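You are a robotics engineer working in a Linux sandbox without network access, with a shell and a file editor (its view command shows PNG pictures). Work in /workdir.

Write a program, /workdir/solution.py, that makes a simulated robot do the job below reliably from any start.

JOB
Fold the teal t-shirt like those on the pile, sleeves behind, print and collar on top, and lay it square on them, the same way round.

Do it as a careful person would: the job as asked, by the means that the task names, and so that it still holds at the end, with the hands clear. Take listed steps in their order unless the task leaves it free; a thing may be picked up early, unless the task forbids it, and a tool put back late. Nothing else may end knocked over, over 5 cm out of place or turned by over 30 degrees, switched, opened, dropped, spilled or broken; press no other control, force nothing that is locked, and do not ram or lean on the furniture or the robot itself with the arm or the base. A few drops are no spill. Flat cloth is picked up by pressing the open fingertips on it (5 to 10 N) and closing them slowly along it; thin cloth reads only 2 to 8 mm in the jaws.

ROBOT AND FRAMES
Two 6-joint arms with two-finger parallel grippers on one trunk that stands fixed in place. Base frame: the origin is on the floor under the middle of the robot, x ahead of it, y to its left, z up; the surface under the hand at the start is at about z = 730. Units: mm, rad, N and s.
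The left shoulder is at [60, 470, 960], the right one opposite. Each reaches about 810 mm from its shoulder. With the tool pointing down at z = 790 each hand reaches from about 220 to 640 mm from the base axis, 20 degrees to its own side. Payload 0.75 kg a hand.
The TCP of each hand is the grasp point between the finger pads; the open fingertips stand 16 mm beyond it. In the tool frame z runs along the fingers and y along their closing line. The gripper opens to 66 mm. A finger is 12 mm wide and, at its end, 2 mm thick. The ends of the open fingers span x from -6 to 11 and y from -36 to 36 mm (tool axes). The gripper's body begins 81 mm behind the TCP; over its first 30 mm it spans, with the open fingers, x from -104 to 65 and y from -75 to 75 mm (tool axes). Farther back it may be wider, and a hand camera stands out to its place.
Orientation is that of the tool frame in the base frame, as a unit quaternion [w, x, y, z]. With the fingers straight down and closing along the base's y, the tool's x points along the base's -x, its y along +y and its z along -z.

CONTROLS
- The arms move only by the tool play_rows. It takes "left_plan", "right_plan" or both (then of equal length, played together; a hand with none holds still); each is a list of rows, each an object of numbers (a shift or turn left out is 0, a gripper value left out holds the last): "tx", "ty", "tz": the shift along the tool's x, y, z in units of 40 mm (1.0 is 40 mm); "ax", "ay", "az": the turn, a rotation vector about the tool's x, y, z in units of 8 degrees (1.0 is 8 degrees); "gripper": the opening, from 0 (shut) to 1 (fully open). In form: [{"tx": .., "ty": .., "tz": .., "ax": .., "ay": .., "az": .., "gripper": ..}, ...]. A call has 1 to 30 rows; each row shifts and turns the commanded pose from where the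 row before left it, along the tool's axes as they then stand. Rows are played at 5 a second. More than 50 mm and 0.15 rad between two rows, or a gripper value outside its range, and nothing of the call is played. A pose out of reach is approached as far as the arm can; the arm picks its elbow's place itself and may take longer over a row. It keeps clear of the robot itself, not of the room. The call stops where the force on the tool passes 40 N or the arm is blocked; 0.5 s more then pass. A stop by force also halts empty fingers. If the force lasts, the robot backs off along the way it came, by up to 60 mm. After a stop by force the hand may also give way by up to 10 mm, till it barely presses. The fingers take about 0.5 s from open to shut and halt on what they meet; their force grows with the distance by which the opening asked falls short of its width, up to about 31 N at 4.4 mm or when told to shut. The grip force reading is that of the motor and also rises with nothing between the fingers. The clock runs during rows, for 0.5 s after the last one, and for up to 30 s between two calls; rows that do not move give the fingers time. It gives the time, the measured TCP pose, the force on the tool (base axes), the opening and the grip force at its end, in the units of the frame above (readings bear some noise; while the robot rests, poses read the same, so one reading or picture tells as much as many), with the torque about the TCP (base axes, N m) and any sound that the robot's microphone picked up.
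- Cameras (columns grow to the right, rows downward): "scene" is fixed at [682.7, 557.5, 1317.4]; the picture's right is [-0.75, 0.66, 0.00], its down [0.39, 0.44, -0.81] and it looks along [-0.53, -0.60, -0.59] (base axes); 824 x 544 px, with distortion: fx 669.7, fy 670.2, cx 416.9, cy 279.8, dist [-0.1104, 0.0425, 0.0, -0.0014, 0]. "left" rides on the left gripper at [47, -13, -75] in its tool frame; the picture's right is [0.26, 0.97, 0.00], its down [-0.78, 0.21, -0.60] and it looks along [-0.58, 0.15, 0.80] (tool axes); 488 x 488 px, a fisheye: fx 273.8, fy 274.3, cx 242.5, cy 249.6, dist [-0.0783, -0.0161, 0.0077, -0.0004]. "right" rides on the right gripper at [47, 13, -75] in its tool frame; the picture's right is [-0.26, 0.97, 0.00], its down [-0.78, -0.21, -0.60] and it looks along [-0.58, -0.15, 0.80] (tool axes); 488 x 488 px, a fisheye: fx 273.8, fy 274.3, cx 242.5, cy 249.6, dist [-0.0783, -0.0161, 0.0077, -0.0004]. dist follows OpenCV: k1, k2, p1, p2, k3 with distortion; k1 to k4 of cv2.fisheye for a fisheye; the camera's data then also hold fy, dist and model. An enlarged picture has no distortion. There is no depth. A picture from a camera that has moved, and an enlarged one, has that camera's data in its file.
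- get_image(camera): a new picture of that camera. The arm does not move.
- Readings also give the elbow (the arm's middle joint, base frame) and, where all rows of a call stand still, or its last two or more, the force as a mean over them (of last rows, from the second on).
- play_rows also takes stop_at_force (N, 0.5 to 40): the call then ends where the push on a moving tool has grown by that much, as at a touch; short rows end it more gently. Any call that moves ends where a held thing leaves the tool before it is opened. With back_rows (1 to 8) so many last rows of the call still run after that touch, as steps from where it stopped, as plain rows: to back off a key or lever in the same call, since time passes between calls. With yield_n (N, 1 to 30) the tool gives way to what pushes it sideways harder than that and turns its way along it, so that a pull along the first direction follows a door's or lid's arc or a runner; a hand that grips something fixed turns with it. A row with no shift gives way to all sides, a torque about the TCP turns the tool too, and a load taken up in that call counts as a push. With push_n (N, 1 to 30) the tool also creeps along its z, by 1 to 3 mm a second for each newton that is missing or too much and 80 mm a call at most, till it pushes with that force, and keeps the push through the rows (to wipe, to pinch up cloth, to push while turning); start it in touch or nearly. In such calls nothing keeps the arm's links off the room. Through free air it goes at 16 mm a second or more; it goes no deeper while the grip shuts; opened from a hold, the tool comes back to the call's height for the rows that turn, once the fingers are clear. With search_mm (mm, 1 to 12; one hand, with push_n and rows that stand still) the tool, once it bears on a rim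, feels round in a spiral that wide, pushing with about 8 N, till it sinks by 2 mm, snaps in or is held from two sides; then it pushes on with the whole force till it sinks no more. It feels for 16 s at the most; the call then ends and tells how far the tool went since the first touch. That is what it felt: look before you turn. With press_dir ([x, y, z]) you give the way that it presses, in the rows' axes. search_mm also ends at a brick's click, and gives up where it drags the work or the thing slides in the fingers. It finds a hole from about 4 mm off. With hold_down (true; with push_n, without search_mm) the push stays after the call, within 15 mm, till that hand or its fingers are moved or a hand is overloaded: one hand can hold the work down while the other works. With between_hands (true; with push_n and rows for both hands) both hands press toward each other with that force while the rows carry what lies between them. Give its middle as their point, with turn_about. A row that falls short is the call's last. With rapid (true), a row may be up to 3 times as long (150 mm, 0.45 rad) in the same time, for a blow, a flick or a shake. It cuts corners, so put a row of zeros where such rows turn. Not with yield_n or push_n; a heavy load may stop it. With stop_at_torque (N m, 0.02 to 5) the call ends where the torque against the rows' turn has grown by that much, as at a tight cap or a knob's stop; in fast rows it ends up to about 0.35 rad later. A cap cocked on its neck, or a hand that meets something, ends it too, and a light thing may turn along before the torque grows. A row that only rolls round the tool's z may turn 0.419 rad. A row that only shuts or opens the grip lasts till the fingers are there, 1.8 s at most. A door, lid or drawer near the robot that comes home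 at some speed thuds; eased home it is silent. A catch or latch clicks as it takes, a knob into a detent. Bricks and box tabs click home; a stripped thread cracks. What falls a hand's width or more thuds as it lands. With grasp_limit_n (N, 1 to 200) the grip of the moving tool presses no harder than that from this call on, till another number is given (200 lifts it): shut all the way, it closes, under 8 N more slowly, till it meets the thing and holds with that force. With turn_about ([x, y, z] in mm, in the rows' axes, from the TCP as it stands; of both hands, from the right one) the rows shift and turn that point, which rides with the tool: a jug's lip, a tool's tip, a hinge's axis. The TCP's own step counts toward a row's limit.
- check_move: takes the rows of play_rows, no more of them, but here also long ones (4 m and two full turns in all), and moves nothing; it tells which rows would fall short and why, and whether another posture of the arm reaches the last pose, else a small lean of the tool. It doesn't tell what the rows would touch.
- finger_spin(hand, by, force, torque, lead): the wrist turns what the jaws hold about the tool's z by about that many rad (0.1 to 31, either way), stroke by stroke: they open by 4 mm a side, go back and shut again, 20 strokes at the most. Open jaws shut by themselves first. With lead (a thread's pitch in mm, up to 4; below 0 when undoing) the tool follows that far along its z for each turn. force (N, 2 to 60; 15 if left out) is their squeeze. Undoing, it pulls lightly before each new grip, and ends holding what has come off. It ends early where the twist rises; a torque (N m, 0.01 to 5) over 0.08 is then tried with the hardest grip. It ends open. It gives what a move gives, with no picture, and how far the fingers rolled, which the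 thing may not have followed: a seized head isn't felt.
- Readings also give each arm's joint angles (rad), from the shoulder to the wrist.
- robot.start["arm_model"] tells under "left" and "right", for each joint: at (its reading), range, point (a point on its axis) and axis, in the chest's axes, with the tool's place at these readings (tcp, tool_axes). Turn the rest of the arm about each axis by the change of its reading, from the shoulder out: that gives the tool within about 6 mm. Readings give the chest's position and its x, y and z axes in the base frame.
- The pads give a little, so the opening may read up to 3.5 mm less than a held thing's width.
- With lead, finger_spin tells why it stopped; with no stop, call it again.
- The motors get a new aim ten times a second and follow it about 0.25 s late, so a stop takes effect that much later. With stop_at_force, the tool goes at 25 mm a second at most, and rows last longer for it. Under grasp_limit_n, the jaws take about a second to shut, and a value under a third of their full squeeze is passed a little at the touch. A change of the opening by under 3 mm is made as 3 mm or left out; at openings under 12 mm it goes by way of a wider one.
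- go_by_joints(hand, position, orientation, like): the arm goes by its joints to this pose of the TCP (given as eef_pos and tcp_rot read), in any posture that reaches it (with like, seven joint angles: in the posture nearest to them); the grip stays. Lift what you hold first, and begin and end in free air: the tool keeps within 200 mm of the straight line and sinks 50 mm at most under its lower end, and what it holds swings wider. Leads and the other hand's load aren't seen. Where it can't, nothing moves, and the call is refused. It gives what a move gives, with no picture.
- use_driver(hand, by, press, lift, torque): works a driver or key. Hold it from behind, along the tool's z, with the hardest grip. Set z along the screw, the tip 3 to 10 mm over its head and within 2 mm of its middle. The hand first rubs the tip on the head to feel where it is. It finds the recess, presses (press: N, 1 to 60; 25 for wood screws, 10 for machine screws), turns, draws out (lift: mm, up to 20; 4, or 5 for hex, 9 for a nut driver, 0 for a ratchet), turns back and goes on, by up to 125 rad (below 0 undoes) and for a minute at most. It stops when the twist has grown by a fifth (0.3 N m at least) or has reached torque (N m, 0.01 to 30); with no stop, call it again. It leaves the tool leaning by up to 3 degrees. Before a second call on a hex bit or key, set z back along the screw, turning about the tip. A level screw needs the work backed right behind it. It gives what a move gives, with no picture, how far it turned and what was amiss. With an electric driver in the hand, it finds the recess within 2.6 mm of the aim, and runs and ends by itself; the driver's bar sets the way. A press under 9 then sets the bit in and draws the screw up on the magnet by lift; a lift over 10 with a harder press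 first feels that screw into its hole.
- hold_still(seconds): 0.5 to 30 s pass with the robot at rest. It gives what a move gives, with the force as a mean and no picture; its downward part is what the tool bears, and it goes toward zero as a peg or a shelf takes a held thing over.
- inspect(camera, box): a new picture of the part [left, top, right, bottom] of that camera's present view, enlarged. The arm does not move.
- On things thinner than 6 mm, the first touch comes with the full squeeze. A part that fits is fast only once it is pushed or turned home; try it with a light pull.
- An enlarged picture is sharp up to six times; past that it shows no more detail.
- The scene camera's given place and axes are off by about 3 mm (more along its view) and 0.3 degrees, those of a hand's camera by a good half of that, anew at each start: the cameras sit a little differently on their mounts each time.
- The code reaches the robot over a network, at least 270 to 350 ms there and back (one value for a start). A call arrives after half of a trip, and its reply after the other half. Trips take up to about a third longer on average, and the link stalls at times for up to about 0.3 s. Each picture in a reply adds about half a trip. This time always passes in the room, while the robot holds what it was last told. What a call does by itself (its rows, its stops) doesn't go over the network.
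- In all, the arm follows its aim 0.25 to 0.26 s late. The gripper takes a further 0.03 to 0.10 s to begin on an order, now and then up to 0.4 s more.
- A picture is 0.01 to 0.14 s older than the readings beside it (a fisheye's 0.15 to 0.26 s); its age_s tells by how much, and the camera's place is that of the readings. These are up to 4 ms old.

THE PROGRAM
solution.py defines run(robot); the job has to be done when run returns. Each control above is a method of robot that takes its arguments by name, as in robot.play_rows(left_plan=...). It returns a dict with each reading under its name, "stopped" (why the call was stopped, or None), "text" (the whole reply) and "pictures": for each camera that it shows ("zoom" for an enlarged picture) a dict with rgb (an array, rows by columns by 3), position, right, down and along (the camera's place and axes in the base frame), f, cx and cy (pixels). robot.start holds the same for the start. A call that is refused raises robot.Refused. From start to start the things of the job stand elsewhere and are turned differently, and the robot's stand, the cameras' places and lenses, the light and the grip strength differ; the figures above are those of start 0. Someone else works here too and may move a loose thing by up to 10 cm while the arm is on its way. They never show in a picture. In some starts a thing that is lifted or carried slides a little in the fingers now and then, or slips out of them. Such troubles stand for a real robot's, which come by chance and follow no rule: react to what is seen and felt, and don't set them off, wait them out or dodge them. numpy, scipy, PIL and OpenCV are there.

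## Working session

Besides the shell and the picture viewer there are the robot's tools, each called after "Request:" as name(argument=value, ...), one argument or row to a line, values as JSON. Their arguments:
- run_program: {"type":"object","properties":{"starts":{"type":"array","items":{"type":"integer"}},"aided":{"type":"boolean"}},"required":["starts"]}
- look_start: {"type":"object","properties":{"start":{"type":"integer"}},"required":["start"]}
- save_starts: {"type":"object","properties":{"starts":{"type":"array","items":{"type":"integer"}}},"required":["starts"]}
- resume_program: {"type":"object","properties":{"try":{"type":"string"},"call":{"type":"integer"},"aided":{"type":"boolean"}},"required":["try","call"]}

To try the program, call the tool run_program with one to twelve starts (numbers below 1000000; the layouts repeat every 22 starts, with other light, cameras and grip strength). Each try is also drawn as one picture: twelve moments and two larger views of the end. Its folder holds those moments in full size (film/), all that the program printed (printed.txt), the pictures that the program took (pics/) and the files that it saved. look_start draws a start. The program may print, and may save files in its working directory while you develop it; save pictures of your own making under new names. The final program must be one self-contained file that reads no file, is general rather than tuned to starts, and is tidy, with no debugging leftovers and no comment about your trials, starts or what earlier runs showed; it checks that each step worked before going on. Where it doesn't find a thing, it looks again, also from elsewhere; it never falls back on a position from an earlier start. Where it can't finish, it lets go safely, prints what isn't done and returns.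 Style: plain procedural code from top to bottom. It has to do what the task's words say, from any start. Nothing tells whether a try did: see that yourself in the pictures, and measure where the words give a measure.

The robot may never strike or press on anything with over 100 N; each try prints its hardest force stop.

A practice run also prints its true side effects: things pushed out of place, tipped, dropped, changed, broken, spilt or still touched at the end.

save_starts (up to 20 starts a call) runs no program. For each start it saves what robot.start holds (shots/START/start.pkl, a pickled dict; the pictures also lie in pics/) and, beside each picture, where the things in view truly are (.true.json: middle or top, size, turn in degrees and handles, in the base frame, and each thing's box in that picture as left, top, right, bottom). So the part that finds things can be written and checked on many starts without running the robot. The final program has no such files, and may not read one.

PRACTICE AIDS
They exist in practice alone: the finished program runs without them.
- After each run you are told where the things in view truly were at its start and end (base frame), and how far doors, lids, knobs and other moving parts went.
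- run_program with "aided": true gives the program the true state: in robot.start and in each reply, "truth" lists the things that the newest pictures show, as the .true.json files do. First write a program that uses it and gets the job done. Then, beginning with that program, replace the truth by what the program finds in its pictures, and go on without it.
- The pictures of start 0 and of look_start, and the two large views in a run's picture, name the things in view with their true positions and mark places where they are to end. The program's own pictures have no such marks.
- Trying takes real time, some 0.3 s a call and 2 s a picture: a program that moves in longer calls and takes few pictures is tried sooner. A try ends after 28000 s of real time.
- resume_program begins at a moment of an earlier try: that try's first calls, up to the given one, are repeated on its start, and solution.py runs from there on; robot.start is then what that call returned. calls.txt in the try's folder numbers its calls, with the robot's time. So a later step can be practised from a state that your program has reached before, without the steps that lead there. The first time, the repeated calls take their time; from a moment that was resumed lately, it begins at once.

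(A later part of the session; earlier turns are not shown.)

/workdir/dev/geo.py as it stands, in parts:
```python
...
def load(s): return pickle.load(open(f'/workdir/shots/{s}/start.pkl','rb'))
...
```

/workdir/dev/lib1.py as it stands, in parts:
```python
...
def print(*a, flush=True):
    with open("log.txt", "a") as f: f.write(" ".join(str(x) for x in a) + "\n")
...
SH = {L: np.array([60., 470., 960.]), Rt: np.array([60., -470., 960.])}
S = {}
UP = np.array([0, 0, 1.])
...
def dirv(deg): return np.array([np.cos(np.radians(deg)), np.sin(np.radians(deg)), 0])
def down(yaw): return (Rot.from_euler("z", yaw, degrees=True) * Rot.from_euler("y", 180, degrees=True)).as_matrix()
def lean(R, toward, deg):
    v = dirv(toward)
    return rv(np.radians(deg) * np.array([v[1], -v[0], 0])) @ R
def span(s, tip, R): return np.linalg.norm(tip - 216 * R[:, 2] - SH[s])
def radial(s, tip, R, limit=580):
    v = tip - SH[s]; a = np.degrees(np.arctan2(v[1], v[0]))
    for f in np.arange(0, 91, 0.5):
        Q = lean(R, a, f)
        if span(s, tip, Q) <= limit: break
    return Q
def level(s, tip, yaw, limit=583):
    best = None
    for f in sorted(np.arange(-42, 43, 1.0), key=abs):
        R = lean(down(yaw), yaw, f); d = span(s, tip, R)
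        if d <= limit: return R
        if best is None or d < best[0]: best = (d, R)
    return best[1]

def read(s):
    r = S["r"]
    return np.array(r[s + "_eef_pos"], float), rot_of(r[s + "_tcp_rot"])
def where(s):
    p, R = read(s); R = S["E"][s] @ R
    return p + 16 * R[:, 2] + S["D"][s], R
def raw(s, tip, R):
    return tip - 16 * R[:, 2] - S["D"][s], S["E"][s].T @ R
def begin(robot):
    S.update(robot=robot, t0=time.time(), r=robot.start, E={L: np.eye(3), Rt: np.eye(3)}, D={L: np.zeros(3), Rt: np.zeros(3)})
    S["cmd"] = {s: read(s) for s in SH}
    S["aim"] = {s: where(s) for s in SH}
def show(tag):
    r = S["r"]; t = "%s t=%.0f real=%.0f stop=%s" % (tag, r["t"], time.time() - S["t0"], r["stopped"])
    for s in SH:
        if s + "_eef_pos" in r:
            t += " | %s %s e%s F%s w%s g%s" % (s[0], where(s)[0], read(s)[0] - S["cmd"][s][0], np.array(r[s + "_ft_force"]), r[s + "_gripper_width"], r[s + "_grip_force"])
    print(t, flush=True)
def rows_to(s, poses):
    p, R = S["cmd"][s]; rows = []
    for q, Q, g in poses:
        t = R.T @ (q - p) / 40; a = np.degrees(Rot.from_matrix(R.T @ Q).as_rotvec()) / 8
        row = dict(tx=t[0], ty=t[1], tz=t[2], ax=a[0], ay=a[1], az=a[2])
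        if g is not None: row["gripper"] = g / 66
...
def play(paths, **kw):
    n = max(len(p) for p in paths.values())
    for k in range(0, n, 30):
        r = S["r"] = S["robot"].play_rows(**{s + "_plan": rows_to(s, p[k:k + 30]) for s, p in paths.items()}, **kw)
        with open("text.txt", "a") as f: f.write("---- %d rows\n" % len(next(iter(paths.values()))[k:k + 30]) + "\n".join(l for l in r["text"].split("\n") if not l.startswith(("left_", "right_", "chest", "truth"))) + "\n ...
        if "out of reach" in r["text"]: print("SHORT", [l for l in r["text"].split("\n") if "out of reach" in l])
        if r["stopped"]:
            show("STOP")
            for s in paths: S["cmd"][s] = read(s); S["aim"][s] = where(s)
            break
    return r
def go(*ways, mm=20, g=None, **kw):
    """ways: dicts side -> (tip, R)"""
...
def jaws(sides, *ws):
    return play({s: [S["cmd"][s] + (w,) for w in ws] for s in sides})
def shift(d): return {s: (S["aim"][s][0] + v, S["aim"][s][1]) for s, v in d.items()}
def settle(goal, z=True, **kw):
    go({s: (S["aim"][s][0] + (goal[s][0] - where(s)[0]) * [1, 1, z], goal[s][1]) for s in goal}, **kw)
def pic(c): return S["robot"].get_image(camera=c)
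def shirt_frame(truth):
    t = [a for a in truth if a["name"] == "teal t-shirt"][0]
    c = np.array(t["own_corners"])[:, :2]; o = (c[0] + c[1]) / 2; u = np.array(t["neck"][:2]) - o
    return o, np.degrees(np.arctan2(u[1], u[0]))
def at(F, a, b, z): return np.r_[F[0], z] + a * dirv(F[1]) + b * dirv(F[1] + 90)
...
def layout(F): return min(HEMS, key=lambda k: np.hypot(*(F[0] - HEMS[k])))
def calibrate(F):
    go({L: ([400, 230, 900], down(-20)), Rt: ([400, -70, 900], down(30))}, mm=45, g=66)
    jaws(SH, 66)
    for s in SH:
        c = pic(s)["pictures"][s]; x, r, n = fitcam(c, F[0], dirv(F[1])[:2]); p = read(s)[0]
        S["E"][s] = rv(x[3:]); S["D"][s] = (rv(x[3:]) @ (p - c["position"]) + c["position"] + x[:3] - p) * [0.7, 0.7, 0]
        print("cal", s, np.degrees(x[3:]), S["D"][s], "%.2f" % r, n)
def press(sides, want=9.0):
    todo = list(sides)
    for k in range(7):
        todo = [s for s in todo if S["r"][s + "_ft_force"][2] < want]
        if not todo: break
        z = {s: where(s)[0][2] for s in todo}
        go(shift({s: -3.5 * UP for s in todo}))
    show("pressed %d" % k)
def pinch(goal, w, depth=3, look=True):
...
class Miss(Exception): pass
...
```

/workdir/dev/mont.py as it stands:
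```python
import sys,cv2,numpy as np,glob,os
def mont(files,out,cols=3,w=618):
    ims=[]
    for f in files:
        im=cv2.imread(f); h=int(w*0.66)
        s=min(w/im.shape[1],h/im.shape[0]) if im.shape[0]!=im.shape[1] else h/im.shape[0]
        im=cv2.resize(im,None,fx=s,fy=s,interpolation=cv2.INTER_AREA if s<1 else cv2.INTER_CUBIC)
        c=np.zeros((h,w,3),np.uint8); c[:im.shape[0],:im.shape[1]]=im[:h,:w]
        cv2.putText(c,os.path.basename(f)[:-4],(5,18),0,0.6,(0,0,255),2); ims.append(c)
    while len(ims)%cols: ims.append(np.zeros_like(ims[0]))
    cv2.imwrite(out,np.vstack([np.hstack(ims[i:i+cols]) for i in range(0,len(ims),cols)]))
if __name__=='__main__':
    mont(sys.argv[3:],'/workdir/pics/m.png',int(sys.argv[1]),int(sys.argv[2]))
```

```bash
cd /workdir; for s in 7 9; do cut -c1-230 runs/011_start$s/log.txt | grep -v " top "; done; grep -h "SHORT\|MISS\|STOP" runs/011*/log.txt | cut -c1-250
```

```text
cal left [-2.6 -1.2  6.9] [1.4 1.2 0. ] 0.48 601
cal right [0.6 1.4 0.6] [-1.2 -5.2 -0. ] 0.58 543
pressed 2 t=10 real=23 stop=None | l [239.3   1.  732.4] e[ 6.1 -0.8  8.9] F[-4.2 13.6 11.4] w40.6 g1.3 | r [516.6 -70.8 733.8] e[ 1.9  4.  13.8] F[-16.2 -15.4  12. ] w40.3 g0.1
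shut t=17 real=80 stop=None | l [239.4  -1.1 732.9] e[ 6.2 -2.9  9.4] F[-4.6 11.8 10.7] w4.0 g7.7 | r [518.7 -70.2 733.8] e[ 4.   4.6 13.8] F[-12.3 -11.5   9.9] w2.6 g9.7
hung t=23 real=125 stop=None | l [ 281.6   74.6 1125.6] e[-1.   1.2  1.8] F[ -8.9  18.  -13.7] w3.6 g6.3 | r [ 566.1   67.6 1165.4] e[  2.9   1.2 -20.1] F[-5.9 -7.7 -6. ] w2.6 g8.7
turned t=28 real=154 stop=None | l [ 537.4  244.8 1128.6] e[-2.6 -0.7  4.8] F[-13.    4.8  -6.2] w3.3 g6.6 | r [ 546.4  -33.4 1167.8] e[  6.6   2.  -17.9] F[9.2 8.5 0.9] w2.3 g8.8
mid t=34 real=191 stop=None | l [244.  244.6 954.2] e[ 2.4 -0.9 -4.1] F[ 6.8 -5.4 -4.3] w3.3 g6.6 | r [ 244.5  -36.1 1014.7] e[  2.8   0.5 -13.8] F[ 1.5  0.8 -8.1] w2.3 g8.2
flipped t=42 real=240 stop=None | l [462.8 246.  743. ] e[-1.4 -0.7  5.7] F[-15.8   7.6   4.6] w3.3 g6.3 | r [525.1 -35.1 741.9] e[-2.4  3.1  4.7] F[-19.2 -14.7   5.3] w2.3 g9.0
SHORT ['right hand out of reach, approached as far as the arm can: row 3 (row 3: joint 2 at its end (1 is at the shoulder); short by 10.0 mm and 0.0 rad)']
frame (array([348.5, 355.6]), np.float64(-93.75861750275288))
STOP t=52 real=282 stop=stopped in row 7 (left hand): the force on the tool passed its limit at 40 N (the readings are from after the stop); the commanded pose is now the measured one | l [436.  311.6 730.8] e[ -4.1  -2.7 -23.2] F
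pressed 2 t=55 real=310 stop=None | l [445.5 315.9 731.2] e[ 1.3 -1.4  9.2] F[-13.9   5.6  13.9] w44.9 g2.5 | r [423.6 -40.7 733.8] e[-2.9  0.9 11.8] F[-11.6 -12.8   9.3] w43.9 g0.1
STOP t=58 real=336 stop=stopped in row 2 (left hand): the force on the tool passed its limit at 40 N (the readings are from after the stop); the commanded pose is now the measured one | l [440.4 315.7 731. ] e[-3.5 -1.6  9. ] F[-3
shut t=58 real=336 stop=stopped in row 2 (left hand): the force on the tool passed its limit at 40 N (the readings are from after the stop); the commanded pose is now the measured one | l [440.4 315.7 731. ] e[0. 0. 0.] F[-3.2  1.
raised t=63 real=371 stop=None | l [302.3 327.3 893.2] e[ 1.7  2.2 -2.8] F[10.8 -5.6 -2.8] w14.9 g0.1 | r [288.2 -30.6 884.6] e[  2.5   0.7 -11.4] F[ 8.8 17.5 -2.6] w4.3 g22.6
under t=68 real=407 stop=None | l [434.5 316.1 750. ] e[ 1.4 -0.   6. ] F[-5.7  2.7  5.6] w14.9 g0.1 | r [418.8 -38.4 750.3] e[0.3 1.9 8.8] F[-5.  -3.4  4.2] w4.3 g23.1
SHORT ['right hand out of reach, approached as far as the arm can: row 8 (row 8: joint 2 at its end (1 is at the shoulder); short by 12.0 mm and 0.0 rad)']
STOP t=77 real=458 stop=stopped in row 8 (right hand): the force on the tool passed its limit at 40 N (the readings are from after the stop); the commanded pose is now the measured one | l [459.  314.7 780.3] e[ -8.6   0.8 -34. ] 
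SHORT ['right hand out of reach, approached as far as the arm can: row 10 (row 10: joint 2 at its end (1 is at the shoulder); short by 25.0 mm and 0.105 rad)']
SHORT ['right hand out of reach, approached as far as the arm can: row 1 (row 1: joint 2 at its end (1 is at the shoulder); short by 9.0 mm and 0.0 rad)']
pressed 6 t=94 real=472 stop=None | l [330.1 398.8 996. ] e[ 0.2 -1.2 -4. ] F[ 7.8 -2.9 -0.6] w66.0 g0.1 | r [381.4  76.1 822.6] e[  6.8 -80.9 118.2] F[1.1 1.  4.8] w60.1 g0.1
shut t=97 real=474 stop=None | l [330.  398.9 996.1] e[ 0.1 -1.1 -3.9] F[ 7.4 -3.1 -1. ] w66.0 g0.1 | r [380.2  74.1 810.6] e[  5.6 -82.7 106.2] F[ 4.1 13.2  0.9] w0.0 g18.3
MISS
cal left [-2.3 -0.5  3.4] [0.6 0.4 0. ] 0.48 629
cal right [ 0.2 -2.1 -0.9] [ 1.7 -0.7  0. ] 0.42 719
pressed 2 t=10 real=26 stop=None | l [302.1 -37.  729.6] e[5.1 2.2 6.1] F[-8.2 20.5  9.9] w40.0 g0.4 | r [585.8 -65.4 733.6] e[ 1.9  3.7 13.5] F[-16.3 -12.8  11. ] w40.0 g0.0
shut t=14 real=55 stop=None | l [303.  -40.2 729.5] e[ 5.9 -0.9  6. ] F[-6.4 15.6  8. ] w4.2 g19.3 | r [587.6 -64.4 733.6] e[ 3.5  4.6 13.5] F[-20.1 -18.3   9.3] w3.1 g21.1
hung t=20 real=130 stop=None | l [ 302.3   48.1 1112.5] e[  1.4  -4.7 -12.4] F[-1.6  2.6 -8.7] w3.9 g18.3 | r [ 577.4   85.8 1185.8] e[-0.3 -2.8  0. ] F[-21.1 -21.9  -8.3] w2.9 g20.7
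turned t=26 real=172 stop=None | l [ 538.3  243.  1129.3] e[-1.7 -1.   4.2] F[ 1.2 -1.2  5.3] w3.9 g18.7 | r [ 546.3  -31.9 1168.4] e[  6.4   3.2 -17.3] F[18.4 15.9  6.9] w2.6 g20.5
mid t=32 real=231 stop=None | l [245.3 242.6 956.4] e[ 3.1 -2.3 -3.5] F[  8.  -10.6  -0.3] w3.9 g18.6 | r [ 244.5  -35.9 1014.2] e[  0.7  -0.6 -13.7] F[ 0.2 -2.4 -9.3] w2.6 g19.9
flipped t=40 real=298 stop=None | l [464.7 243.  741.8] e[-0.5 -3.   2.3] F[-18.8   8.7   3.8] w3.9 g18.2 | r [526.4 -32.5 743.4] e[-2.1  3.9  4.1] F[-24.7 -17.8   4.5] w2.6 g20.3
SHORT ['right hand out of reach, approached as far as the arm can: row 2 (row 2: joint 2 at its end (1 is at the shoulder); short by 6.0 mm and 0.0 rad)']
frame (array([392.9, 405.2]), np.float64(-98.05674038825767))
STOP t=50 real=353 stop=stopped in row 8 (left hand): the force on the tool passed its limit at 40 N (the readings are from after the stop); the commanded pose is now the measured one | l [464.2 355.4 730. ] e[-16.8  -1.8 -24. ] F
pressed 2 t=54 real=382 stop=None | l [496.5 358.3 730.1] e[-1.4 -1.   8.1] F[-14.1   2.9  11.9] w44.7 g2.7 | r [445.    4.  737.5] e[-2.7  0.7 15.5] F[-17.7 -17.8   9.5] w44.2 g0.8
STOP t=57 real=408 stop=stopped in row 2 (left hand): the force on the tool passed its limit at 40 N (the readings are from after the stop); the commanded pose is now the measured one | l [496.7 358.9 730.4] e[-1.1 -0.5  8.4] F[-2
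shut t=57 real=408 stop=stopped in row 2 (left hand): the force on the tool passed its limit at 40 N (the readings are from after the stop); the commanded pose is now the measured one | l [496.7 358.9 730.4] e[0. 0. 0.] F[-2.3  1.
raised t=62 real=441 stop=None | l [360.1 379.4 894.2] e[ 2.   0.8 -1.8] F[12.2 -4.6 -3.2] w17.2 g0.0 | r [307.7  21.6 877.4] e[ -0.2  -3.  -18.6] F[ 0.1 -2.7 -8.3] w3.9 g10.7
under t=68 real=471 stop=None | l [490.1 359.1 748.1] e[-0.4 -2.9  3.5] F[-22.5   5.2   5.7] w17.2 g0.2 | r [440.2   8.3 751. ] e[-0.5  2.   9.6] F[-4.3 -4.2  4.4] w3.9 g10.8
SHORT ['right hand out of reach, approached as far as the arm can: row 3 (row 3: joint 2 at its end (1 is at the shoulder); short by 6.0 mm and 0.0 rad)']
SHORT ['right hand out of reach, approached as far as the arm can: row 6 (row 6: joint 2 at its end (1 is at the shoulder); short by 24.0 mm and 0.07 rad)']
SHORT ['right hand out of reach, approached as far as the arm can: row 1 (row 1: joint 2 at its end (1 is at the shoulder); short by 10.0 mm and 0.0 rad)']
pressed 6 t=90 real=506 stop=None | l [320.6 402.1 941.5] e[ -9.3   2.1 -58.5] F[ 8.7 -3.2 -1.9] w65.8 g0.2 | r [373.   58.7 806.5] e[  -8.7 -268.4  103.8] F[0.9 1.1 5.8] w60.1 g0.0
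shut t=92 real=508 stop=None | l [320.5 402.3 941.6] e[ -9.4   2.3 -58.4] F[ 7.9 -3.  -1.2] w65.8 g0.1 | r [370.2  54.1 785.7] e[ -11.3 -272.6   83. ] F[ 7.4 18.1  0. ] w0.0 g22.7
MISS
SHORT ['right hand out of reach, approached as far as the arm can: row 3 (row 3: joint 2 at its end (1 is at the shoulder); short by 4.0 mm and 0.0 rad)']
STOP t=45 real=289 stop=stopped in row 4 (right hand): the force on the tool passed its limit at 40 N (the readings are from after the stop); the commanded pose is now the measured one | l [490.1 243.6 748.1] e[ -8.9   0.3 -60.9] F[17.1 -6.3 -3.2] w2
STOP t=60 real=363 stop=stopped in row 1 (left hand): the force on the tool passed its limit at 40 N (the readings are from after the stop); the commanded pose is now the measured one | l [442.1 338.5 730. ] e[-0.2 -3.8 15. ] F[ 0.8 -0.7  3.5] w23.2 
SHORT ['right hand out of reach, approached as far as the arm can: row 7 (row 7: the arm is stretched; short by 30.0 mm and 0.105 rad)']
SHORT ['right hand out of reach, approached as far as the arm can: row 1 (row 1: joint 2 at its end (1 is at the shoulder); short by 9.0 mm and 0.0 rad)']
MISS
SHORT ['right hand out of reach, approached as far as the arm can: row 3 (row 3: joint 2 at its end (1 is at the shoulder); short by 8.0 mm and 0.0 rad)']
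STOP t=58 real=343 stop=stopped in row 9 (left hand): the force on the tool passed its limit at 40 N (the readings are from after the stop); the commanded pose is now the measured one | l [491.8 343.  730.3] e[ -9.2  -2.7 -23.7] F[-2.9  2.1  3.1] w44
MISS
SHORT ['right hand out of reach, approached as far as the arm can: row 3 (row 3: joint 2 at its end (1 is at the shoulder); short by 9.0 mm and 0.0 rad)']
STOP t=52 real=301 stop=stopped in row 8 (left hand): the force on the tool passed its limit at 61 N (the readings are from after the stop); the commanded pose is now the measured one | l [441.2 368.2 731.3] e[  1.   -3.4 -22.7] F[-8.4  2.9  1.9] w41
MISS
SHORT ['right hand out of reach, approached as far as the arm can: row 3 (row 3: joint 2 at its end (1 is at the shoulder); short by 11.0 mm and 0.0 rad)']
STOP t=62 real=392 stop=stopped in row 8 (left hand): the force on the tool passed its limit at 40 N (the readings are from after the stop); the commanded pose is now the measured one | l [433.9 315.9 730.2] e[ -5.   -2.4 -23.8] F[-5.7  2.1 -0.9] w44
MISS
SHORT ['right hand out of reach, approached as far as the arm can: row 3 (row 3: joint 2 at its end (1 is at the shoulder); short by 10.0 mm and 0.0 rad)']
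STOP t=52 real=282 stop=stopped in row 7 (left hand): the force on the tool passed its limit at 40 N (the readings are from after the stop); the commanded pose is now the measured one | l [436.  311.6 730.8] e[ -4.1  -2.7 -23.2] F[-2.   0.7  4. ] w44
STOP t=58 real=336 stop=stopped in row 2 (left hand): the force on the tool passed its limit at 40 N (the readings are from after the stop); the commanded pose is now the measured one | l [440.4 315.7 731. ] e[-3.5 -1.6  9. ] F[-3.2  1.  -0.1] w14.9 
SHORT ['right hand out of reach, approached as far as the arm can: row 8 (row 8: joint 2 at its end (1 is at the shoulder); short by 12.0 mm and 0.0 rad)']
STOP t=77 real=458 stop=stopped in row 8 (right hand): the force on the tool passed its limit at 40 N (the readings are from after the stop); the commanded pose is now the measured one | l [459.  314.7 780.3] e[ -8.6   0.8 -34. ] F[ 8.  -2.9  1.4] w1
SHORT ['right hand out of reach, approached as far as the arm can: row 10 (row 10: joint 2 at its end (1 is at the shoulder); short by 25.0 mm and 0.105 rad)']
SHORT ['right hand out of reach, approached as far as the arm can: row 1 (row 1: joint 2 at its end (1 is at the shoulder); short by 9.0 mm and 0.0 rad)']
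MISS
SHORT ['right hand out of reach, approached as far as the arm can: row 2 (row 2: joint 2 at its end (1 is at the shoulder); short by 6.0 mm and 0.0 rad)']
STOP t=50 real=353 stop=stopped in row 8 (left hand): the force on the tool passed its limit at 40 N (the readings are from after the stop); the commanded pose is now the measured one | l [464.2 355.4 730. ] e[-16.8  -1.8 -24. ] F[ 1.5 -0.5  2.3] w44
STOP t=57 real=408 stop=stopped in row 2 (left hand): the force on the tool passed its limit at 40 N (the readings are from after the stop); the commanded pose is now the measured one | l [496.7 358.9 730.4] e[-1.1 -0.5  8.4] F[-2.3  1.2  1.5] w17.2 
SHORT ['right hand out of reach, approached as far as the arm can: row 3 (row 3: joint 2 at its end (1 is at the shoulder); short by 6.0 mm and 0.0 rad)']
SHORT ['right hand out of reach, approached as far as the arm can: row 6 (row 6: joint 2 at its end (1 is at the shoulder); short by 24.0 mm and 0.07 rad)']
SHORT ['right hand out of reach, approached as far as the arm can: row 1 (row 1: joint 2 at its end (1 is at the shoulder); short by 10.0 mm and 0.0 rad)']
MISS
```

```bash
cd /workdir/dev; python3 mont.py 4 480 $(for s in 7 9 12; do ls ../runs/011_start$s/pics/*_scene.png | sed -n '2p;4,6p'; done)
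```

```text
(no output)
```

View /workdir/pics/m.png

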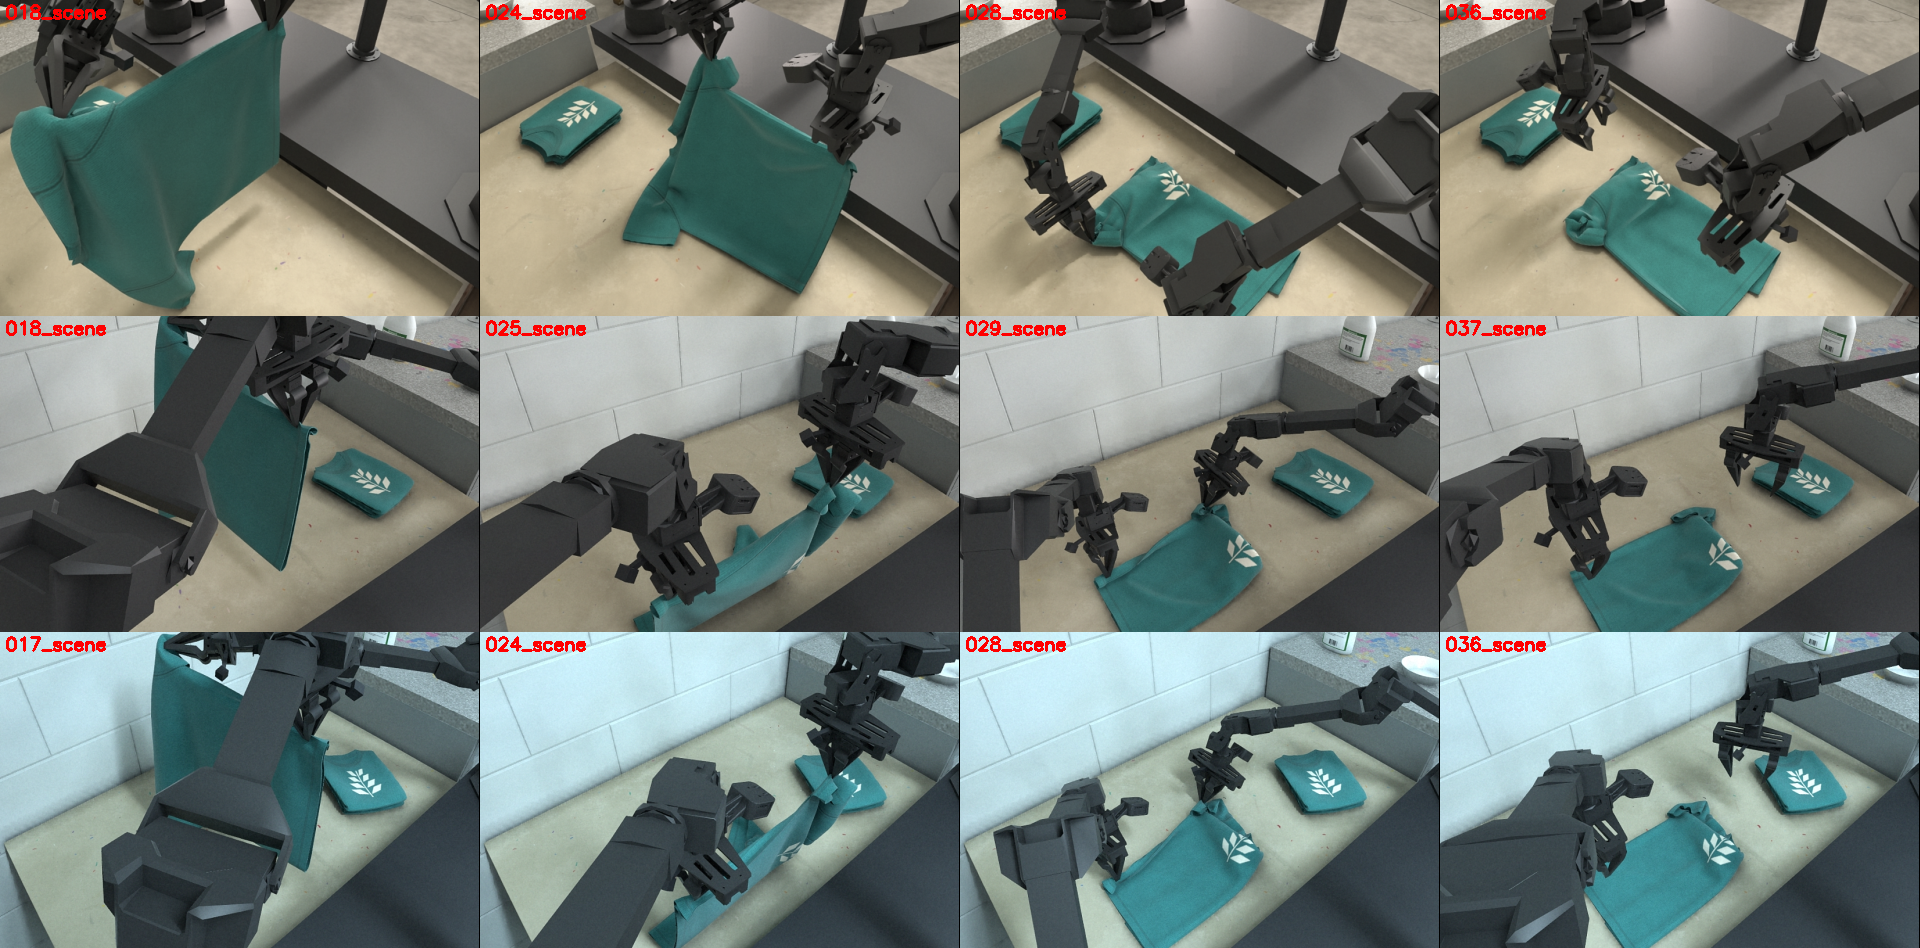

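```bash
cd /workdir/dev; python3 - <<'E'
s=open('lib1.py').read()
i=s.index('def span('); j=s.index('def read(')
s=s[:i]+'''def span(s, tip, R):
    """mm by which the wrist lies beyond its reach"""
    w = tip - 216 * R[:, 2] - SH[s]
    r, h = np.hypot(w[0], w[1]), w[2]
    out = np.hypot(r, h) - 592
    if h < 60: out = max(out, np.hypot(r - 298.5, h - 67) - 300 if r > 300 else -99)
    return out
def radial(s, tip, R):
    v = tip - SH[s]; a = np.degrees(np.arctan2(v[1], v[0]))
    room = min(90, 45 + (tip[2] - 730) * 0.6)
    best = None
    for f in np.arange(0, 91, 0.5):
        Q = lean(R, a, f); d = span(s, tip, Q)
        if d <= 0: return Q
        if best is None or d < best[0]: best = (d, Q)
        if np.degrees(np.arccos(min(1, -Q[2, 2]))) > room and f > 45: break
    print("UNREACH", s, tip, "%.0f" % best[0])
    return best[1]
def plate(tip, R):
    """mm by which the hand comes too near the base plate"""
    P = tip + np.array([(x, y, z) for x in (-104, 65) for y in (-75, 75) for z in (-97, -130)] + [(x, y, -50) for x in (-25, 25) for y in (-45, 45)]) @ R.T
    return np.max(np.minimum(178 - P[:, 0], 832 - P[:, 2]))
def level(s, tip, yaw, pref=0, swing=30):
    best = None
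    for dy, f in sorted(((dy, f) for dy in range(-swing, swing + 1, 5) for f in range(-40, 41, 2)), key=lambda v: abs(v[1] - pref) + 2.5 * abs(v[0])):
        R = lean(down(yaw + dy), yaw + dy, f); d = max(span(s, tip - 10 * UP, R), plate(tip - 10 * UP, R))
        if d <= 0: return R
        if best is None or d < best[0]: best = (d, R)
    print("UNREACH level", s, tip, "%.0f" % best[0])
    return best[1]
def yaw_of(R): return np.degrees(np.arctan2(R[1, 1], R[0, 1])) - 90
def fit(s, tip, R):
    for f in range(0, 41, 2):
        Q = lean(R, 180, f)
        if plate(tip, Q) <= 0: break
    return radial(s, tip, Q)

'''+s[j:]
s=s.replace('''if "out of reach" in r["text"]: print("SHORT", [l for l in r["text"].split("\\n") if "out of reach" in l])''','''if "out of reach" in r["text"]: show("SHORT"); print([l for l in r["text"].split("\\n") if "out of reach" in l]); raise Miss()''')
s=s.replace('''" | %s %s e%s F%s w%s g%s" % (s[0], where(s)[0], read(s)[0] - S["cmd"][s][0], np.array(r[s + "_ft_force"]),''','''" | %s %s e%s F%s w%s g%s" % (s[0], where(s)[0].round().astype(int), (read(s)[0] - S["cmd"][s][0]).round().astype(int), np.round(r[s + "_ft_force"]).astype(int),''')
s=s.replace('''(tag, r["t"], time.time() - S["t0"], r["stopped"])''','''(tag, r["t"], time.time() - S["t0"], (r["stopped"] or "-")[:45])''')
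open('lib1.py','w').write(s)
E
cat > e8.py <<'E'

def own(F, t):
    d = t - np.r_[F[0], 0]
    return d @ dirv(F[1]), d @ dirv(F[1] + 90)
def mix(F, G, f): return (F[0] * (1 - f) + np.asarray(G[0]) * f, F[1] * (1 - f) + G[1] * f)
def truth_frame(t, sg):
    """frame from the neck and the hem corner of side sg, which lie flat"""
    c = np.array(t["own_corners"], float)[:, :2]; n = np.array(t["neck"][:2], float)
    h = c[np.argsort(c[:, 0])[:2]]; h = h[np.argmax(sg * h[:, 1])]
    d = n - h; yaw = np.degrees(np.arctan2(d[1], d[0])) + sg * np.degrees(np.arctan2(166.7, 434.5))
    return (n - 434.5 * dirv(yaw)[:2], yaw)
def look(tag):
    go({L: ([380, 230, 960], down(-45)), Rt: ([380, -170, 960], down(45))}, mm=45, g=66); jaws(SH, 66)
    for s in SH: pic(s)
    return tell(tag)

def release(sides, n, how):
    if how == "spread":
        go(shift({s: -10 * UP for s in sides}), mm=5); press(sides, 7); jaws(sides, 22, 44)
        go(shift({s: 15 * UP for s in sides}), shift({s: 30 * n + 70 * UP for s in sides}), mm=12); return
    jaws(sides, 24 if how != "wipe" else 14)
    if how == "wipe": go(shift({s: 45 * n for s in sides}), shift({s: 55 * n + 70 * UP for s in sides}), mm=8)
    else: go(shift({s: 25 * n + 15 * UP for s in sides}), shift({s: 35 * n + 70 * UP for s in sides}), mm=12)

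def side_fold(F, sg, Ft, kind, how):
    near, far = (L, Rt) if sg < 0 else (Rt, L)
    if kind == "perp": w = 40; G = {near: (55, sg * 157, sg * 90), far: (321, sg * 236, -sg * 59)}
    else: w = 36; G = {near: (45, sg * 143, 0), far: (315, sg * 212, 0)}
    P = {s: at(F, *G[s][:2], 730) for s in G}
    goal = {s: (P[s], level(s, P[s], F[1] + G[s][2])) for s in G}
    print("leans", [round(np.degrees(np.arccos(min(1, -goal[s][1][2, 2])))) for s in G], [round(yaw_of(goal[s][1]) - F[1]) for s in G])
    pinch(goal, w)
    Y = {s: yaw_of(goal[s][1]) - F[1] for s in G}
    G = {s: own(F, where(s)[0]) for s in G}
    A = {s: G[s][0] + (0 if kind != "perp" else 18 if s == near else -12) for s in G}
    B = {s: abs(G[s][1]) - (w / 2 if kind != "perp" else 6) for s in G}
    def pose(Fk, bz, tilt=0):
        out = {}
        for s in G:
            b, z = bz(s); t = at(Fk, A[s] if kind != "perp" else G[s][0], sg * b, z)
            out[s] = (t, fit(s, t, lean(down(Fk[1] + Y[s]), Fk[1] + sg * 90, tilt)))
        return out
    drag = lambda s: (B[s] - 8, 768) if s == near else (B[s] - 26, 810)
    go(*[pose(mix(F, Ft, f), drag) for f in np.linspace(0, 1, 6)], mm=15); show("dragged")
    Fk = truth_frame(tell("dragged"), -sg) if sg < 0 else Ft
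    print("frame", Fk)
    top = 738 if sg < 0 else 740
    def arc(phi, dz=0): return lambda s: (92 + (B[s] - 97) * np.cos(np.radians(phi)), top + dz + (B[s] - 97) * 0.85 * np.sin(np.radians(phi)))
    end = pose(Fk, arc(180, 4) if how != "high" else arc(155, 10), 35)
    go(pose(Fk, arc(60, 6)), pose(Fk, arc(90, 6), 10), pose(Fk, arc(120, 6), 20), pose(Fk, arc(150, 6), 30), end, mm=12)
    settle(end); show("folded"); tell("folded")
    for s in G: pic(s)
    release(G, dirv(Fk[1] - sg * 90), how)
    return Fk

def half_fold(F, how):
    w = 36; G = {L: 66, Rt: -66}
    P = {s: at(F, 24, G[s], 733) for s in G}
    Y = {L: 90, Rt: -90}
    def rot(s, t, yaw, tilt=0): return lean(lean(down(yaw + Y[s]), yaw - Y[s], 22), 180, tilt)
    go({L: ([330, 200, 900], rot(L, 0, F[1])), Rt: ([330, -150, 900], rot(Rt, 0, F[1]))}, mm=45)
    pinch({s: (P[s], rot(s, P[s], F[1])) for s in G}, w)
    G = {s: own(F, where(s)[0])[1] for s in G}
    Ft = (np.array([300 - 215., 0]), 0)
    def pose(Fk, a, z, tilt=0): return {s: (at(Fk, a, G[s], z), fit(s, at(Fk, a, G[s], z), rot(s, 0, Fk[1], tilt))) for s in G}
    go(pose(F, 40, 775), pose(mix(F, Ft, 0.5), 120, 860), pose(Ft, 190, 900), mm=12); show("raised")
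    t = tell("raised"); n = np.array(t["neck"][:2]); Fk = (n - [434.5, 0], 0)
    end = pose(Fk, 380, 756, 15)
    go(pose(Fk, 260, 890), pose(Fk, 340, 820, 10), end, mm=12); settle(end); show("halved"); tell("halved")
    release(G, dirv(0), "plain")
    return Fk

def carry(F, pile, w):
    t = at(F, 212 + w / 2 - 4, 0, 736)
    go({L: ([330, 400, 1000], down(0))}, mm=45)
    pinch({Rt: (t, level(Rt, t, -90))}, w)
    R0 = down(-90); t = where(Rt)[0]
    go({Rt: (t + [20, 0, 40], S["aim"][Rt][1])}, {Rt: (t + [80, 0, 130], R0)}, mm=12); tell("tent")
    go({Rt: (t + [120, -40, 290], R0)}, mm=15); show("lifted"); tell("lifted")
    c = np.r_[pile["centre"][:2], 0]; y = pile["yaw"] + 90; u = dirv(y)
    R1 = down(y + 90)
    a = c + 135 * u + 1000 * UP
    go({Rt: ((t + [120, -40, 290] + a + 20 * UP) / 2, down(0))}, {Rt: (a + 20 * UP, radial(Rt, a + 20 * UP, R1))}, mm=20); show("over"); tell("over")
    b = c - 92 * u + 790 * UP
    go({Rt: (a - 15 * u - 15 * UP, radial(Rt, a, R1))}, {Rt: ((a + b) / 2 - 10 * u + 5 * UP, lean(R1, y, 15))}, mm=12); tell("half")
    end = {Rt: (b, fit(Rt, b, lean(R1, y, 30)))}
    go(end, mm=12); settle(end); show("down"); tell("down")
    jaws([Rt], 25)
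    go(shift({Rt: -10 * u + 25 * UP}), shift({Rt: -10 * u + 120 * UP}), mm=12)
    go({Rt: (c + [0, 0, 950], down(0))}, g=66); jaws([Rt], 66); pic(Rt); tell("end")

def job(robot):
    F = shirt_frame(robot.start["truth"]); k = layout(F)
    kind, how = {0: ("perp", "plain"), 7: ("perp", "spread"), 9: ("perp", "high"), 13: ("perp", "wipe"), 15: ("par", "wipe"), 12: ("par", "high"), 1: ("perp", "plain"), 11: ("perp", "spread")}[k]
    print(kind, how)
    pile = robot.start["truth"][1]
    calibrate(F)
    side_fold(F, -1, (np.array([215., -50]), 0), kind, how)
    F = truth_frame(look("look1"), 1); print("frame", F)
    F = side_fold(F, 1, (np.array([235., 0]), 8), kind, how)
    t = look("look2")
    n = np.array(t["neck"][:2], float); F = (n - 434.5 * dirv(F[1])[:2], F[1])
    F = half_fold(F, how)
    t = look("look3"); F = (np.array(t["neck"][:2], float) - [434.5, 0], 0)
    carry(F, pile, 50)
E
cat lib1.py e8.py > ../solution.py; cat > dry.py <<'E'
# kinematic dry run of solution.py with a perfect robot
import sys,pickle,numpy as np,json,os
from scipy.spatial.transform import Rotation as Rot
os.makedirs('/tmp/dry',exist_ok=True); os.chdir('/tmp/dry')
src=open('/workdir/solution.py').read()
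for st in sys.argv[1:]:
    open('log.txt','w')
    d=pickle.load(open(f'/workdir/shots/{st}/start.pkl','rb')); d['truth']=json.load(open(f'/workdir/shots/{st}/pics/000_scene.true.json'))['things']
    g={}; exec(src,g)
    class R:
        start=d
        def play_rows(self,**k):
            r=dict(d,text='')
            for s in ('left','right'):
                p,Q=g['S']['cmd'][s]; r[s+'_eef_pos']=p; q=Rot.from_matrix(Q).as_quat(); r[s+'_tcp_rot']=[q[3],*q[:3]]; r[s+'_ft_force']=[0,0,20]; r[s+'_gripper_width']=3
            return r
        def get_image(self,camera):
            t=dict(d['truth'][0]); F=g['S'].get('dryF')
            return dict(d,truth=[t])
    g['calibrate']=lambda F:None
    def tell(tag):
        F={'dragged':((215,-50),0),'look1':((215,-50),0),'look2':((235,0),8)}.get(tag,((85,0),0)); F=(np.array(F[0],float),F[1])
        return dict(neck=g['at'](F,434.5,0,732),own_corners=[g['at'](F,*p,732) for p in ((0,-166.7),(0,166.7),(339,259),(339,-259))])
    g['tell']=tell
    g['run'](R())
    print(st,[l.strip() for l in open('log.txt') if l.startswith(('UNR','leans'))])
E
python3 dry.py 0 7 9 13 15 12 1 11
```

```text
0 ['leans [10, 0] [-90, 59]', 'leans [10, 0] [90, -59]']
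7 ['leans [0, 2] [-90, 59]', 'leans [10, 0] [90, -59]']
9 ['leans [0, 26] [-90, 59]', 'leans [10, 0] [90, -59]']
13 ['leans [0, 22] [-90, 59]', 'leans [10, 0] [90, -59]']
15 ['leans [0, 26] [0, 0]', 'UNREACH level right [260.  93. 730.] 2', 'leans [12, 0] [0, 0]']
12 ['leans [0, 32] [0, 0]', 'UNREACH level right [260.  93. 730.] 2', 'leans [12, 0] [0, 0]']
1 ['leans [0, 26] [-90, 59]', 'leans [10, 0] [90, -59]']
11 ['leans [0, 8] [-90, 59]', 'leans [10, 0] [90, -59]']
```

Request:
run_program(
  starts=[0,7,9,13,15,12,1,11],
  aided=true,
)

```text
start 0: the program ran to its end; ended at 9 s after 6 calls; force stops 0; side effects: none; picture: runs/012_start0/film.png
truly, at the start (base frame, mm): teal t-shirt middle [442.0, 136.0, 732.0], its own corners (two of the hem, then the upper outer ends) [[184.0, 13.0, 732.0], [244.0, 341.0, 732.0], [600.0, 364.0, 733.0], [510.0, -133.0, 733.0]], the middle of its top edge [642.0, 100.0, 732.0], 100% lying open; folded teal t-shirt middle [444.0, -310.0, 761.0], turned -88.0 degrees; folded teal t-shirt middle [455.0, -317.0, 740.0], turned -91.0 degrees
truly, at the end (base frame, mm): teal t-shirt middle [442.0, 136.0, 732.0], its own corners (two of the hem, then the upper outer ends) [[184.0, 13.0, 732.0], [244.0, 341.0, 732.0], [600.0, 364.0, 733.0], [510.0, -133.0, 733.0]], the middle of its top edge [642.0, 100.0, 732.0], 100% lying open; folded teal t-shirt middle [444.0, -310.0, 761.0], turned -88.0 degrees; folded teal t-shirt middle [455.0, -317.0, 740.0], turned -91.0 degrees

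start 7: the program ran to its end; ended at 41 s after 25 calls; force stops 0; side effects: none; picture: runs/012_start7/film.png
truly, at the start (base frame, mm): teal t-shirt middle [437.0, 138.0, 732.0], its own corners (two of the hem, then the upper outer ends) [[201.0, -23.0, 732.0], [210.0, 310.0, 732.0], [559.0, 387.0, 733.0], [545.0, -117.0, 733.0]], the middle of its top edge [640.0, 133.0, 732.0], 100% lying open; folded teal t-shirt middle [404.0, -375.0, 761.0], turned -82.0 degrees; folded teal t-shirt middle [418.0, -377.0, 740.0], turned -85.0 degrees
truly, at the end (base frame, mm): teal t-shirt middle [428.0, 4.0, 736.0], its own corners (two of the hem, then the upper outer ends) [[215.0, -83.0, 756.0], [195.0, 114.0, 732.0], [540.0, 213.0, 732.0], [532.0, -2.0, 758.0]], the middle of its top edge [627.0, -33.0, 732.0], 69% lying open; folded teal t-shirt middle [404.0, -375.0, 761.0], turned -82.0 degrees; folded teal t-shirt middle [418.0, -377.0, 740.0], turned -85.0 degrees

start 9: the program ran to its end; ended at 37 s after 21 calls; force stops 0; side effects: none; picture: runs/012_start9/film.png
truly, at the start (base frame, mm): teal t-shirt middle [475.0, 129.0, 732.0], its own corners (two of the hem, then the upper outer ends) [[267.0, -67.0, 732.0], [224.0, 264.0, 732.0], [556.0, 394.0, 733.0], [622.0, -106.0, 733.0]], the middle of its top edge [676.0, 155.0, 732.0], 100% lying open; folded teal t-shirt middle [436.0, -325.0, 761.0], turned -78.0 degrees; folded teal t-shirt middle [450.0, -324.0, 740.0], turned -81.0 degrees
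truly, at the end (base frame, mm): teal t-shirt middle [426.0, -3.0, 736.0], its own corners (two of the hem, then the upper outer ends) [[250.0, -116.0, 763.0], [195.0, 111.0, 731.0], [540.0, 208.0, 732.0], [539.0, 9.0, 749.0]], the middle of its top edge [629.0, -44.0, 732.0], 71% lying open; folded teal t-shirt middle [436.0, -325.0, 761.0], turned -78.0 degrees; folded teal t-shirt middle [450.0, -324.0, 740.0], turned -81.0 degrees

start 13: the program ran to its end; ended at 37 s after 21 calls; force stops 1, the hardest at 41 N; side effects: tee is still touched; picture: runs/012_start13/film.png
truly, at the start (base frame, mm): teal t-shirt middle [452.0, 151.0, 732.0], its own corners (two of the hem, then the upper outer ends) [[242.0, -42.0, 732.0], [202.0, 289.0, 732.0], [536.0, 415.0, 733.0], [596.0, -86.0, 733.0]], the middle of its top edge [653.0, 175.0, 732.0], 100% lying open; folded teal t-shirt middle [436.0, -301.0, 761.0], turned -75.0 degrees; folded teal t-shirt middle [449.0, -300.0, 740.0], turned -77.0 degrees
truly, at the end (base frame, mm): teal t-shirt middle [429.0, 2.0, 736.0], its own corners (two of the hem, then the upper outer ends) [[231.0, -110.0, 765.0], [194.0, 110.0, 732.0], [535.0, 217.0, 732.0], [533.0, 1.0, 757.0]], the middle of its top edge [633.0, -31.0, 732.0], 72% lying open; folded teal t-shirt middle [436.0, -301.0, 761.0], turned -75.0 degrees; folded teal t-shirt middle [449.0, -300.0, 740.0], turned -77.0 degrees

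start 15: the program ran to its end; ended at 32 s after 21 calls; force stops 0; side effects: tee is still touched; picture: runs/012_start15/film.png
truly, at the start (base frame, mm): teal t-shirt middle [456.0, 175.0, 732.0], its own corners (two of the hem, then the upper outer ends) [[221.0, 14.0, 732.0], [228.0, 347.0, 732.0], [577.0, 425.0, 733.0], [565.0, -80.0, 733.0]], the middle of its top edge [659.0, 170.0, 732.0], 100% lying open; folded teal t-shirt middle [395.0, -294.0, 761.0], turned -100.0 degrees; folded teal t-shirt middle [403.0, -309.0, 740.0], turned -102.0 degrees
truly, at the end (base frame, mm): teal t-shirt middle [438.0, 8.0, 735.0], its own corners (two of the hem, then the upper outer ends) [[218.0, -89.0, 755.0], [205.0, 127.0, 732.0], [547.0, 225.0, 731.0], [541.0, -49.0, 755.0]], the middle of its top edge [639.0, -22.0, 732.0], 74% lying open; folded teal t-shirt middle [395.0, -294.0, 761.0], turned -100.0 degrees; folded teal t-shirt middle [403.0, -309.0, 740.0], turned -102.0 degrees

start 12: the program ran to its end; ended at 28 s after 20 calls; force stops 0; side effects: none; picture: runs/012_start12/film.png
truly, at the start (base frame, mm): teal t-shirt middle [456.0, 154.0, 732.0], its own corners (two of the hem, then the upper outer ends) [[250.0, -44.0, 732.0], [203.0, 286.0, 732.0], [534.0, 420.0, 733.0], [605.0, -80.0, 733.0]], the middle of its top edge [657.0, 182.0, 732.0], 100% lying open; folded teal t-shirt middle [384.0, -312.0, 761.0], turned -115.0 degrees; folded teal t-shirt middle [389.0, -318.0, 740.0], turned -118.0 degrees
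truly, at the end (base frame, mm): teal t-shirt middle [434.0, 1.0, 736.0], its own corners (two of the hem, then the upper outer ends) [[216.0, -127.0, 758.0], [199.0, 117.0, 741.0], [540.0, 227.0, 732.0], [552.0, -51.0, 743.0]], the middle of its top edge [635.0, -23.0, 732.0], 77% lying open; folded teal t-shirt middle [384.0, -312.0, 761.0], turned -115.0 degrees; folded teal t-shirt middle [389.0, -318.0, 740.0], turned -118.0 degrees

start 1: the program ran to its end; ended at 34 s after 21 calls; force stops 0; side effects: tee is still touched; picture: runs/012_start1/film.png
truly, at the start (base frame, mm): teal t-shirt middle [442.0, 139.0, 732.0], its own corners (two of the hem, then the upper outer ends) [[248.0, -70.0, 732.0], [182.0, 257.0, 732.0], [504.0, 409.0, 733.0], [604.0, -85.0, 733.0]], the middle of its top edge [641.0, 179.0, 732.0], 100% lying open; folded teal t-shirt middle [386.0, -346.0, 761.0], turned -75.0 degrees; folded teal t-shirt middle [400.0, -345.0, 740.0], turned -78.0 degrees
truly, at the end (base frame, mm): teal t-shirt middle [427.0, 12.0, 736.0], its own corners (two of the hem, then the upper outer ends) [[252.0, -95.0, 764.0], [196.0, 126.0, 732.0], [537.0, 219.0, 731.0], [540.0, 9.0, 752.0]], the middle of its top edge [625.0, -31.0, 732.0], 70% lying open; folded teal t-shirt middle [386.0, -346.0, 761.0], turned -75.0 degrees; folded teal t-shirt middle [400.0, -345.0, 740.0], turned -78.0 degrees

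start 11: the program ran to its end; ended at 46 s after 30 calls; force stops 0; side effects: none; picture: runs/012_start11/film.png
truly, at the start (base frame, mm): teal t-shirt middle [501.0, 135.0, 732.0], its own corners (two of the hem, then the upper outer ends) [[248.0, 4.0, 732.0], [296.0, 334.0, 732.0], [652.0, 368.0, 733.0], [577.0, -131.0, 732.0]], the middle of its top edge [702.0, 105.0, 732.0], 100% lying open; folded teal t-shirt middle [501.0, -345.0, 761.0], turned -88.0 degrees; folded teal t-shirt middle [512.0, -352.0, 740.0], turned -91.0 degrees
truly, at the end (base frame, mm): teal t-shirt middle [436.0, 9.0, 737.0], its own corners (two of the hem, then the upper outer ends) [[265.0, -98.0, 733.0], [208.0, 115.0, 732.0], [558.0, 210.0, 732.0], [537.0, 1.0, 749.0]], the middle of its top edge [627.0, -39.0, 732.0], 66% lying open
```

```bash
cd /workdir; for s in 0 7 9 13 15 12 1 11; do echo "== $s $(head -1 runs/012_start$s/log.txt)"; grep -h "^shut\|SHORT\|MISS\|STOP\|out of\|^look\|UNR" runs/012_start$s/log.txt | sed 's/ e\[[^]]*\]//g; s/ F\[[^]]*\]//g; s/ own.*neck/ neck/; s/real=[0-9]* stop=-//' | cut -c1-170; done
```

```text
== 0 perp plain
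SHORT t=9  | l [245  13 751] w40.0 g0.1 | r [ 488 -109  744] w40.0 g0.1
["left hand out of reach, approached as far as the arm can: row 2 (row 2: the arm would meet the robot's body; short by 9.0 mm and 0.0 rad)"]
== 7 perp spread
shut t=19  | l [260 -17 732] w4.0 g8.6 | r [522 -97 731] w3.6 g23.1
SHORT t=41  | l [255 -53 781] w44.2 g0.0 | r [519  16 788] w43.9 g0.0
['right hand out of reach, approached as far as the arm can: row 8 (row 8: joint 2 at its end (1 is at the shoulder); short by 11.0 mm and 0.0 rad)']
== 9 perp high
shut t=18  | l [323 -52 730] w3.1 g29.3 | r [597 -90 738] w3.4 g29.0
SHORT t=36  | l [255 -80 778] w23.9 g0.1 | r [523  -5 804] w24.2 g0.1
['right hand out of reach, approached as far as the arm can: row 2 (row 2: joint 2 at its end (1 is at the shoulder); short by 6.0 mm and 0.0 rad)']
== 13 perp wipe
shut t=18  | l [295 -29 736] w2.7 g11.5 | r [574 -68 737] w3.1 g30.2
STOP t=33 real=199 stop=stopped in row 2 (left hand): the force on th | l [ 266 -106  773] w2.4 g10.6 | r [523   2 743] w3.1 g30.2
SHORT t=37  | l [265 -89 774] w14.3 g0.1 | r [524  19 753] w13.9 g0.0
['right hand out of reach, approached as far as the arm can: row 3 (row 3: joint 2 at its end (1 is at the shoulder); short by 4.0 mm and 0.0 rad)']
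== 15 par wipe
shut t=12  | l [269  32 732] w4.0 g20.6 | r [537 -36 736] w3.0 g25.2
SHORT t=32  | l [255 -72 737] w13.5 g0.1 | r [523 -15 741] w13.9 g0.4
['right hand out of reach, approached as far as the arm can: row 4 (row 4: joint 2 at its end (1 is at the shoulder); short by 10.0 mm and 0.0 rad)']
== 12 par high
shut t=11  | l [293 -15 732] w3.5 g33.3 | r [569 -42 736] w2.8 g32.5
SHORT t=28  | l [251 -97 767] w24.5 g0.1 | r [521 -25 799] w23.4 g0.1
['right hand out of reach, approached as far as the arm can: row 2 (row 2: joint 2 at its end (1 is at the shoulder); short by 9.0 mm and 0.0 rad)']
== 1 perp plain
shut t=14  | l [302 -54 732] w3.8 g22.6 | r [579 -71 738] w3.8 g17.1
SHORT t=34  | l [255 -58 740] w23.6 g0.3 | r [523  13 751] w23.6 g0.0
['right hand out of reach, approached as far as the arm can: row 3 (row 3: joint 2 at its end (1 is at the shoulder); short by 4.0 mm and 0.0 rad)']
== 11 perp spread
shut t=14  | l [305   5 734] w3.6 g33.1 | r [ 556 -111  733] w3.6 g22.5
look1 top 770.0 neck [627.0, -39.0, 732.0] open 0.66
SHORT t=46  | l [512 194 740] w39.6 g0.1 | r [248 115 748] w40.0 g0.1
["right hand out of reach, approached as far as the arm can: row 2 (row 2: the arm would meet the robot's body; short by 4.0 mm and 0.0 rad)"]
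```

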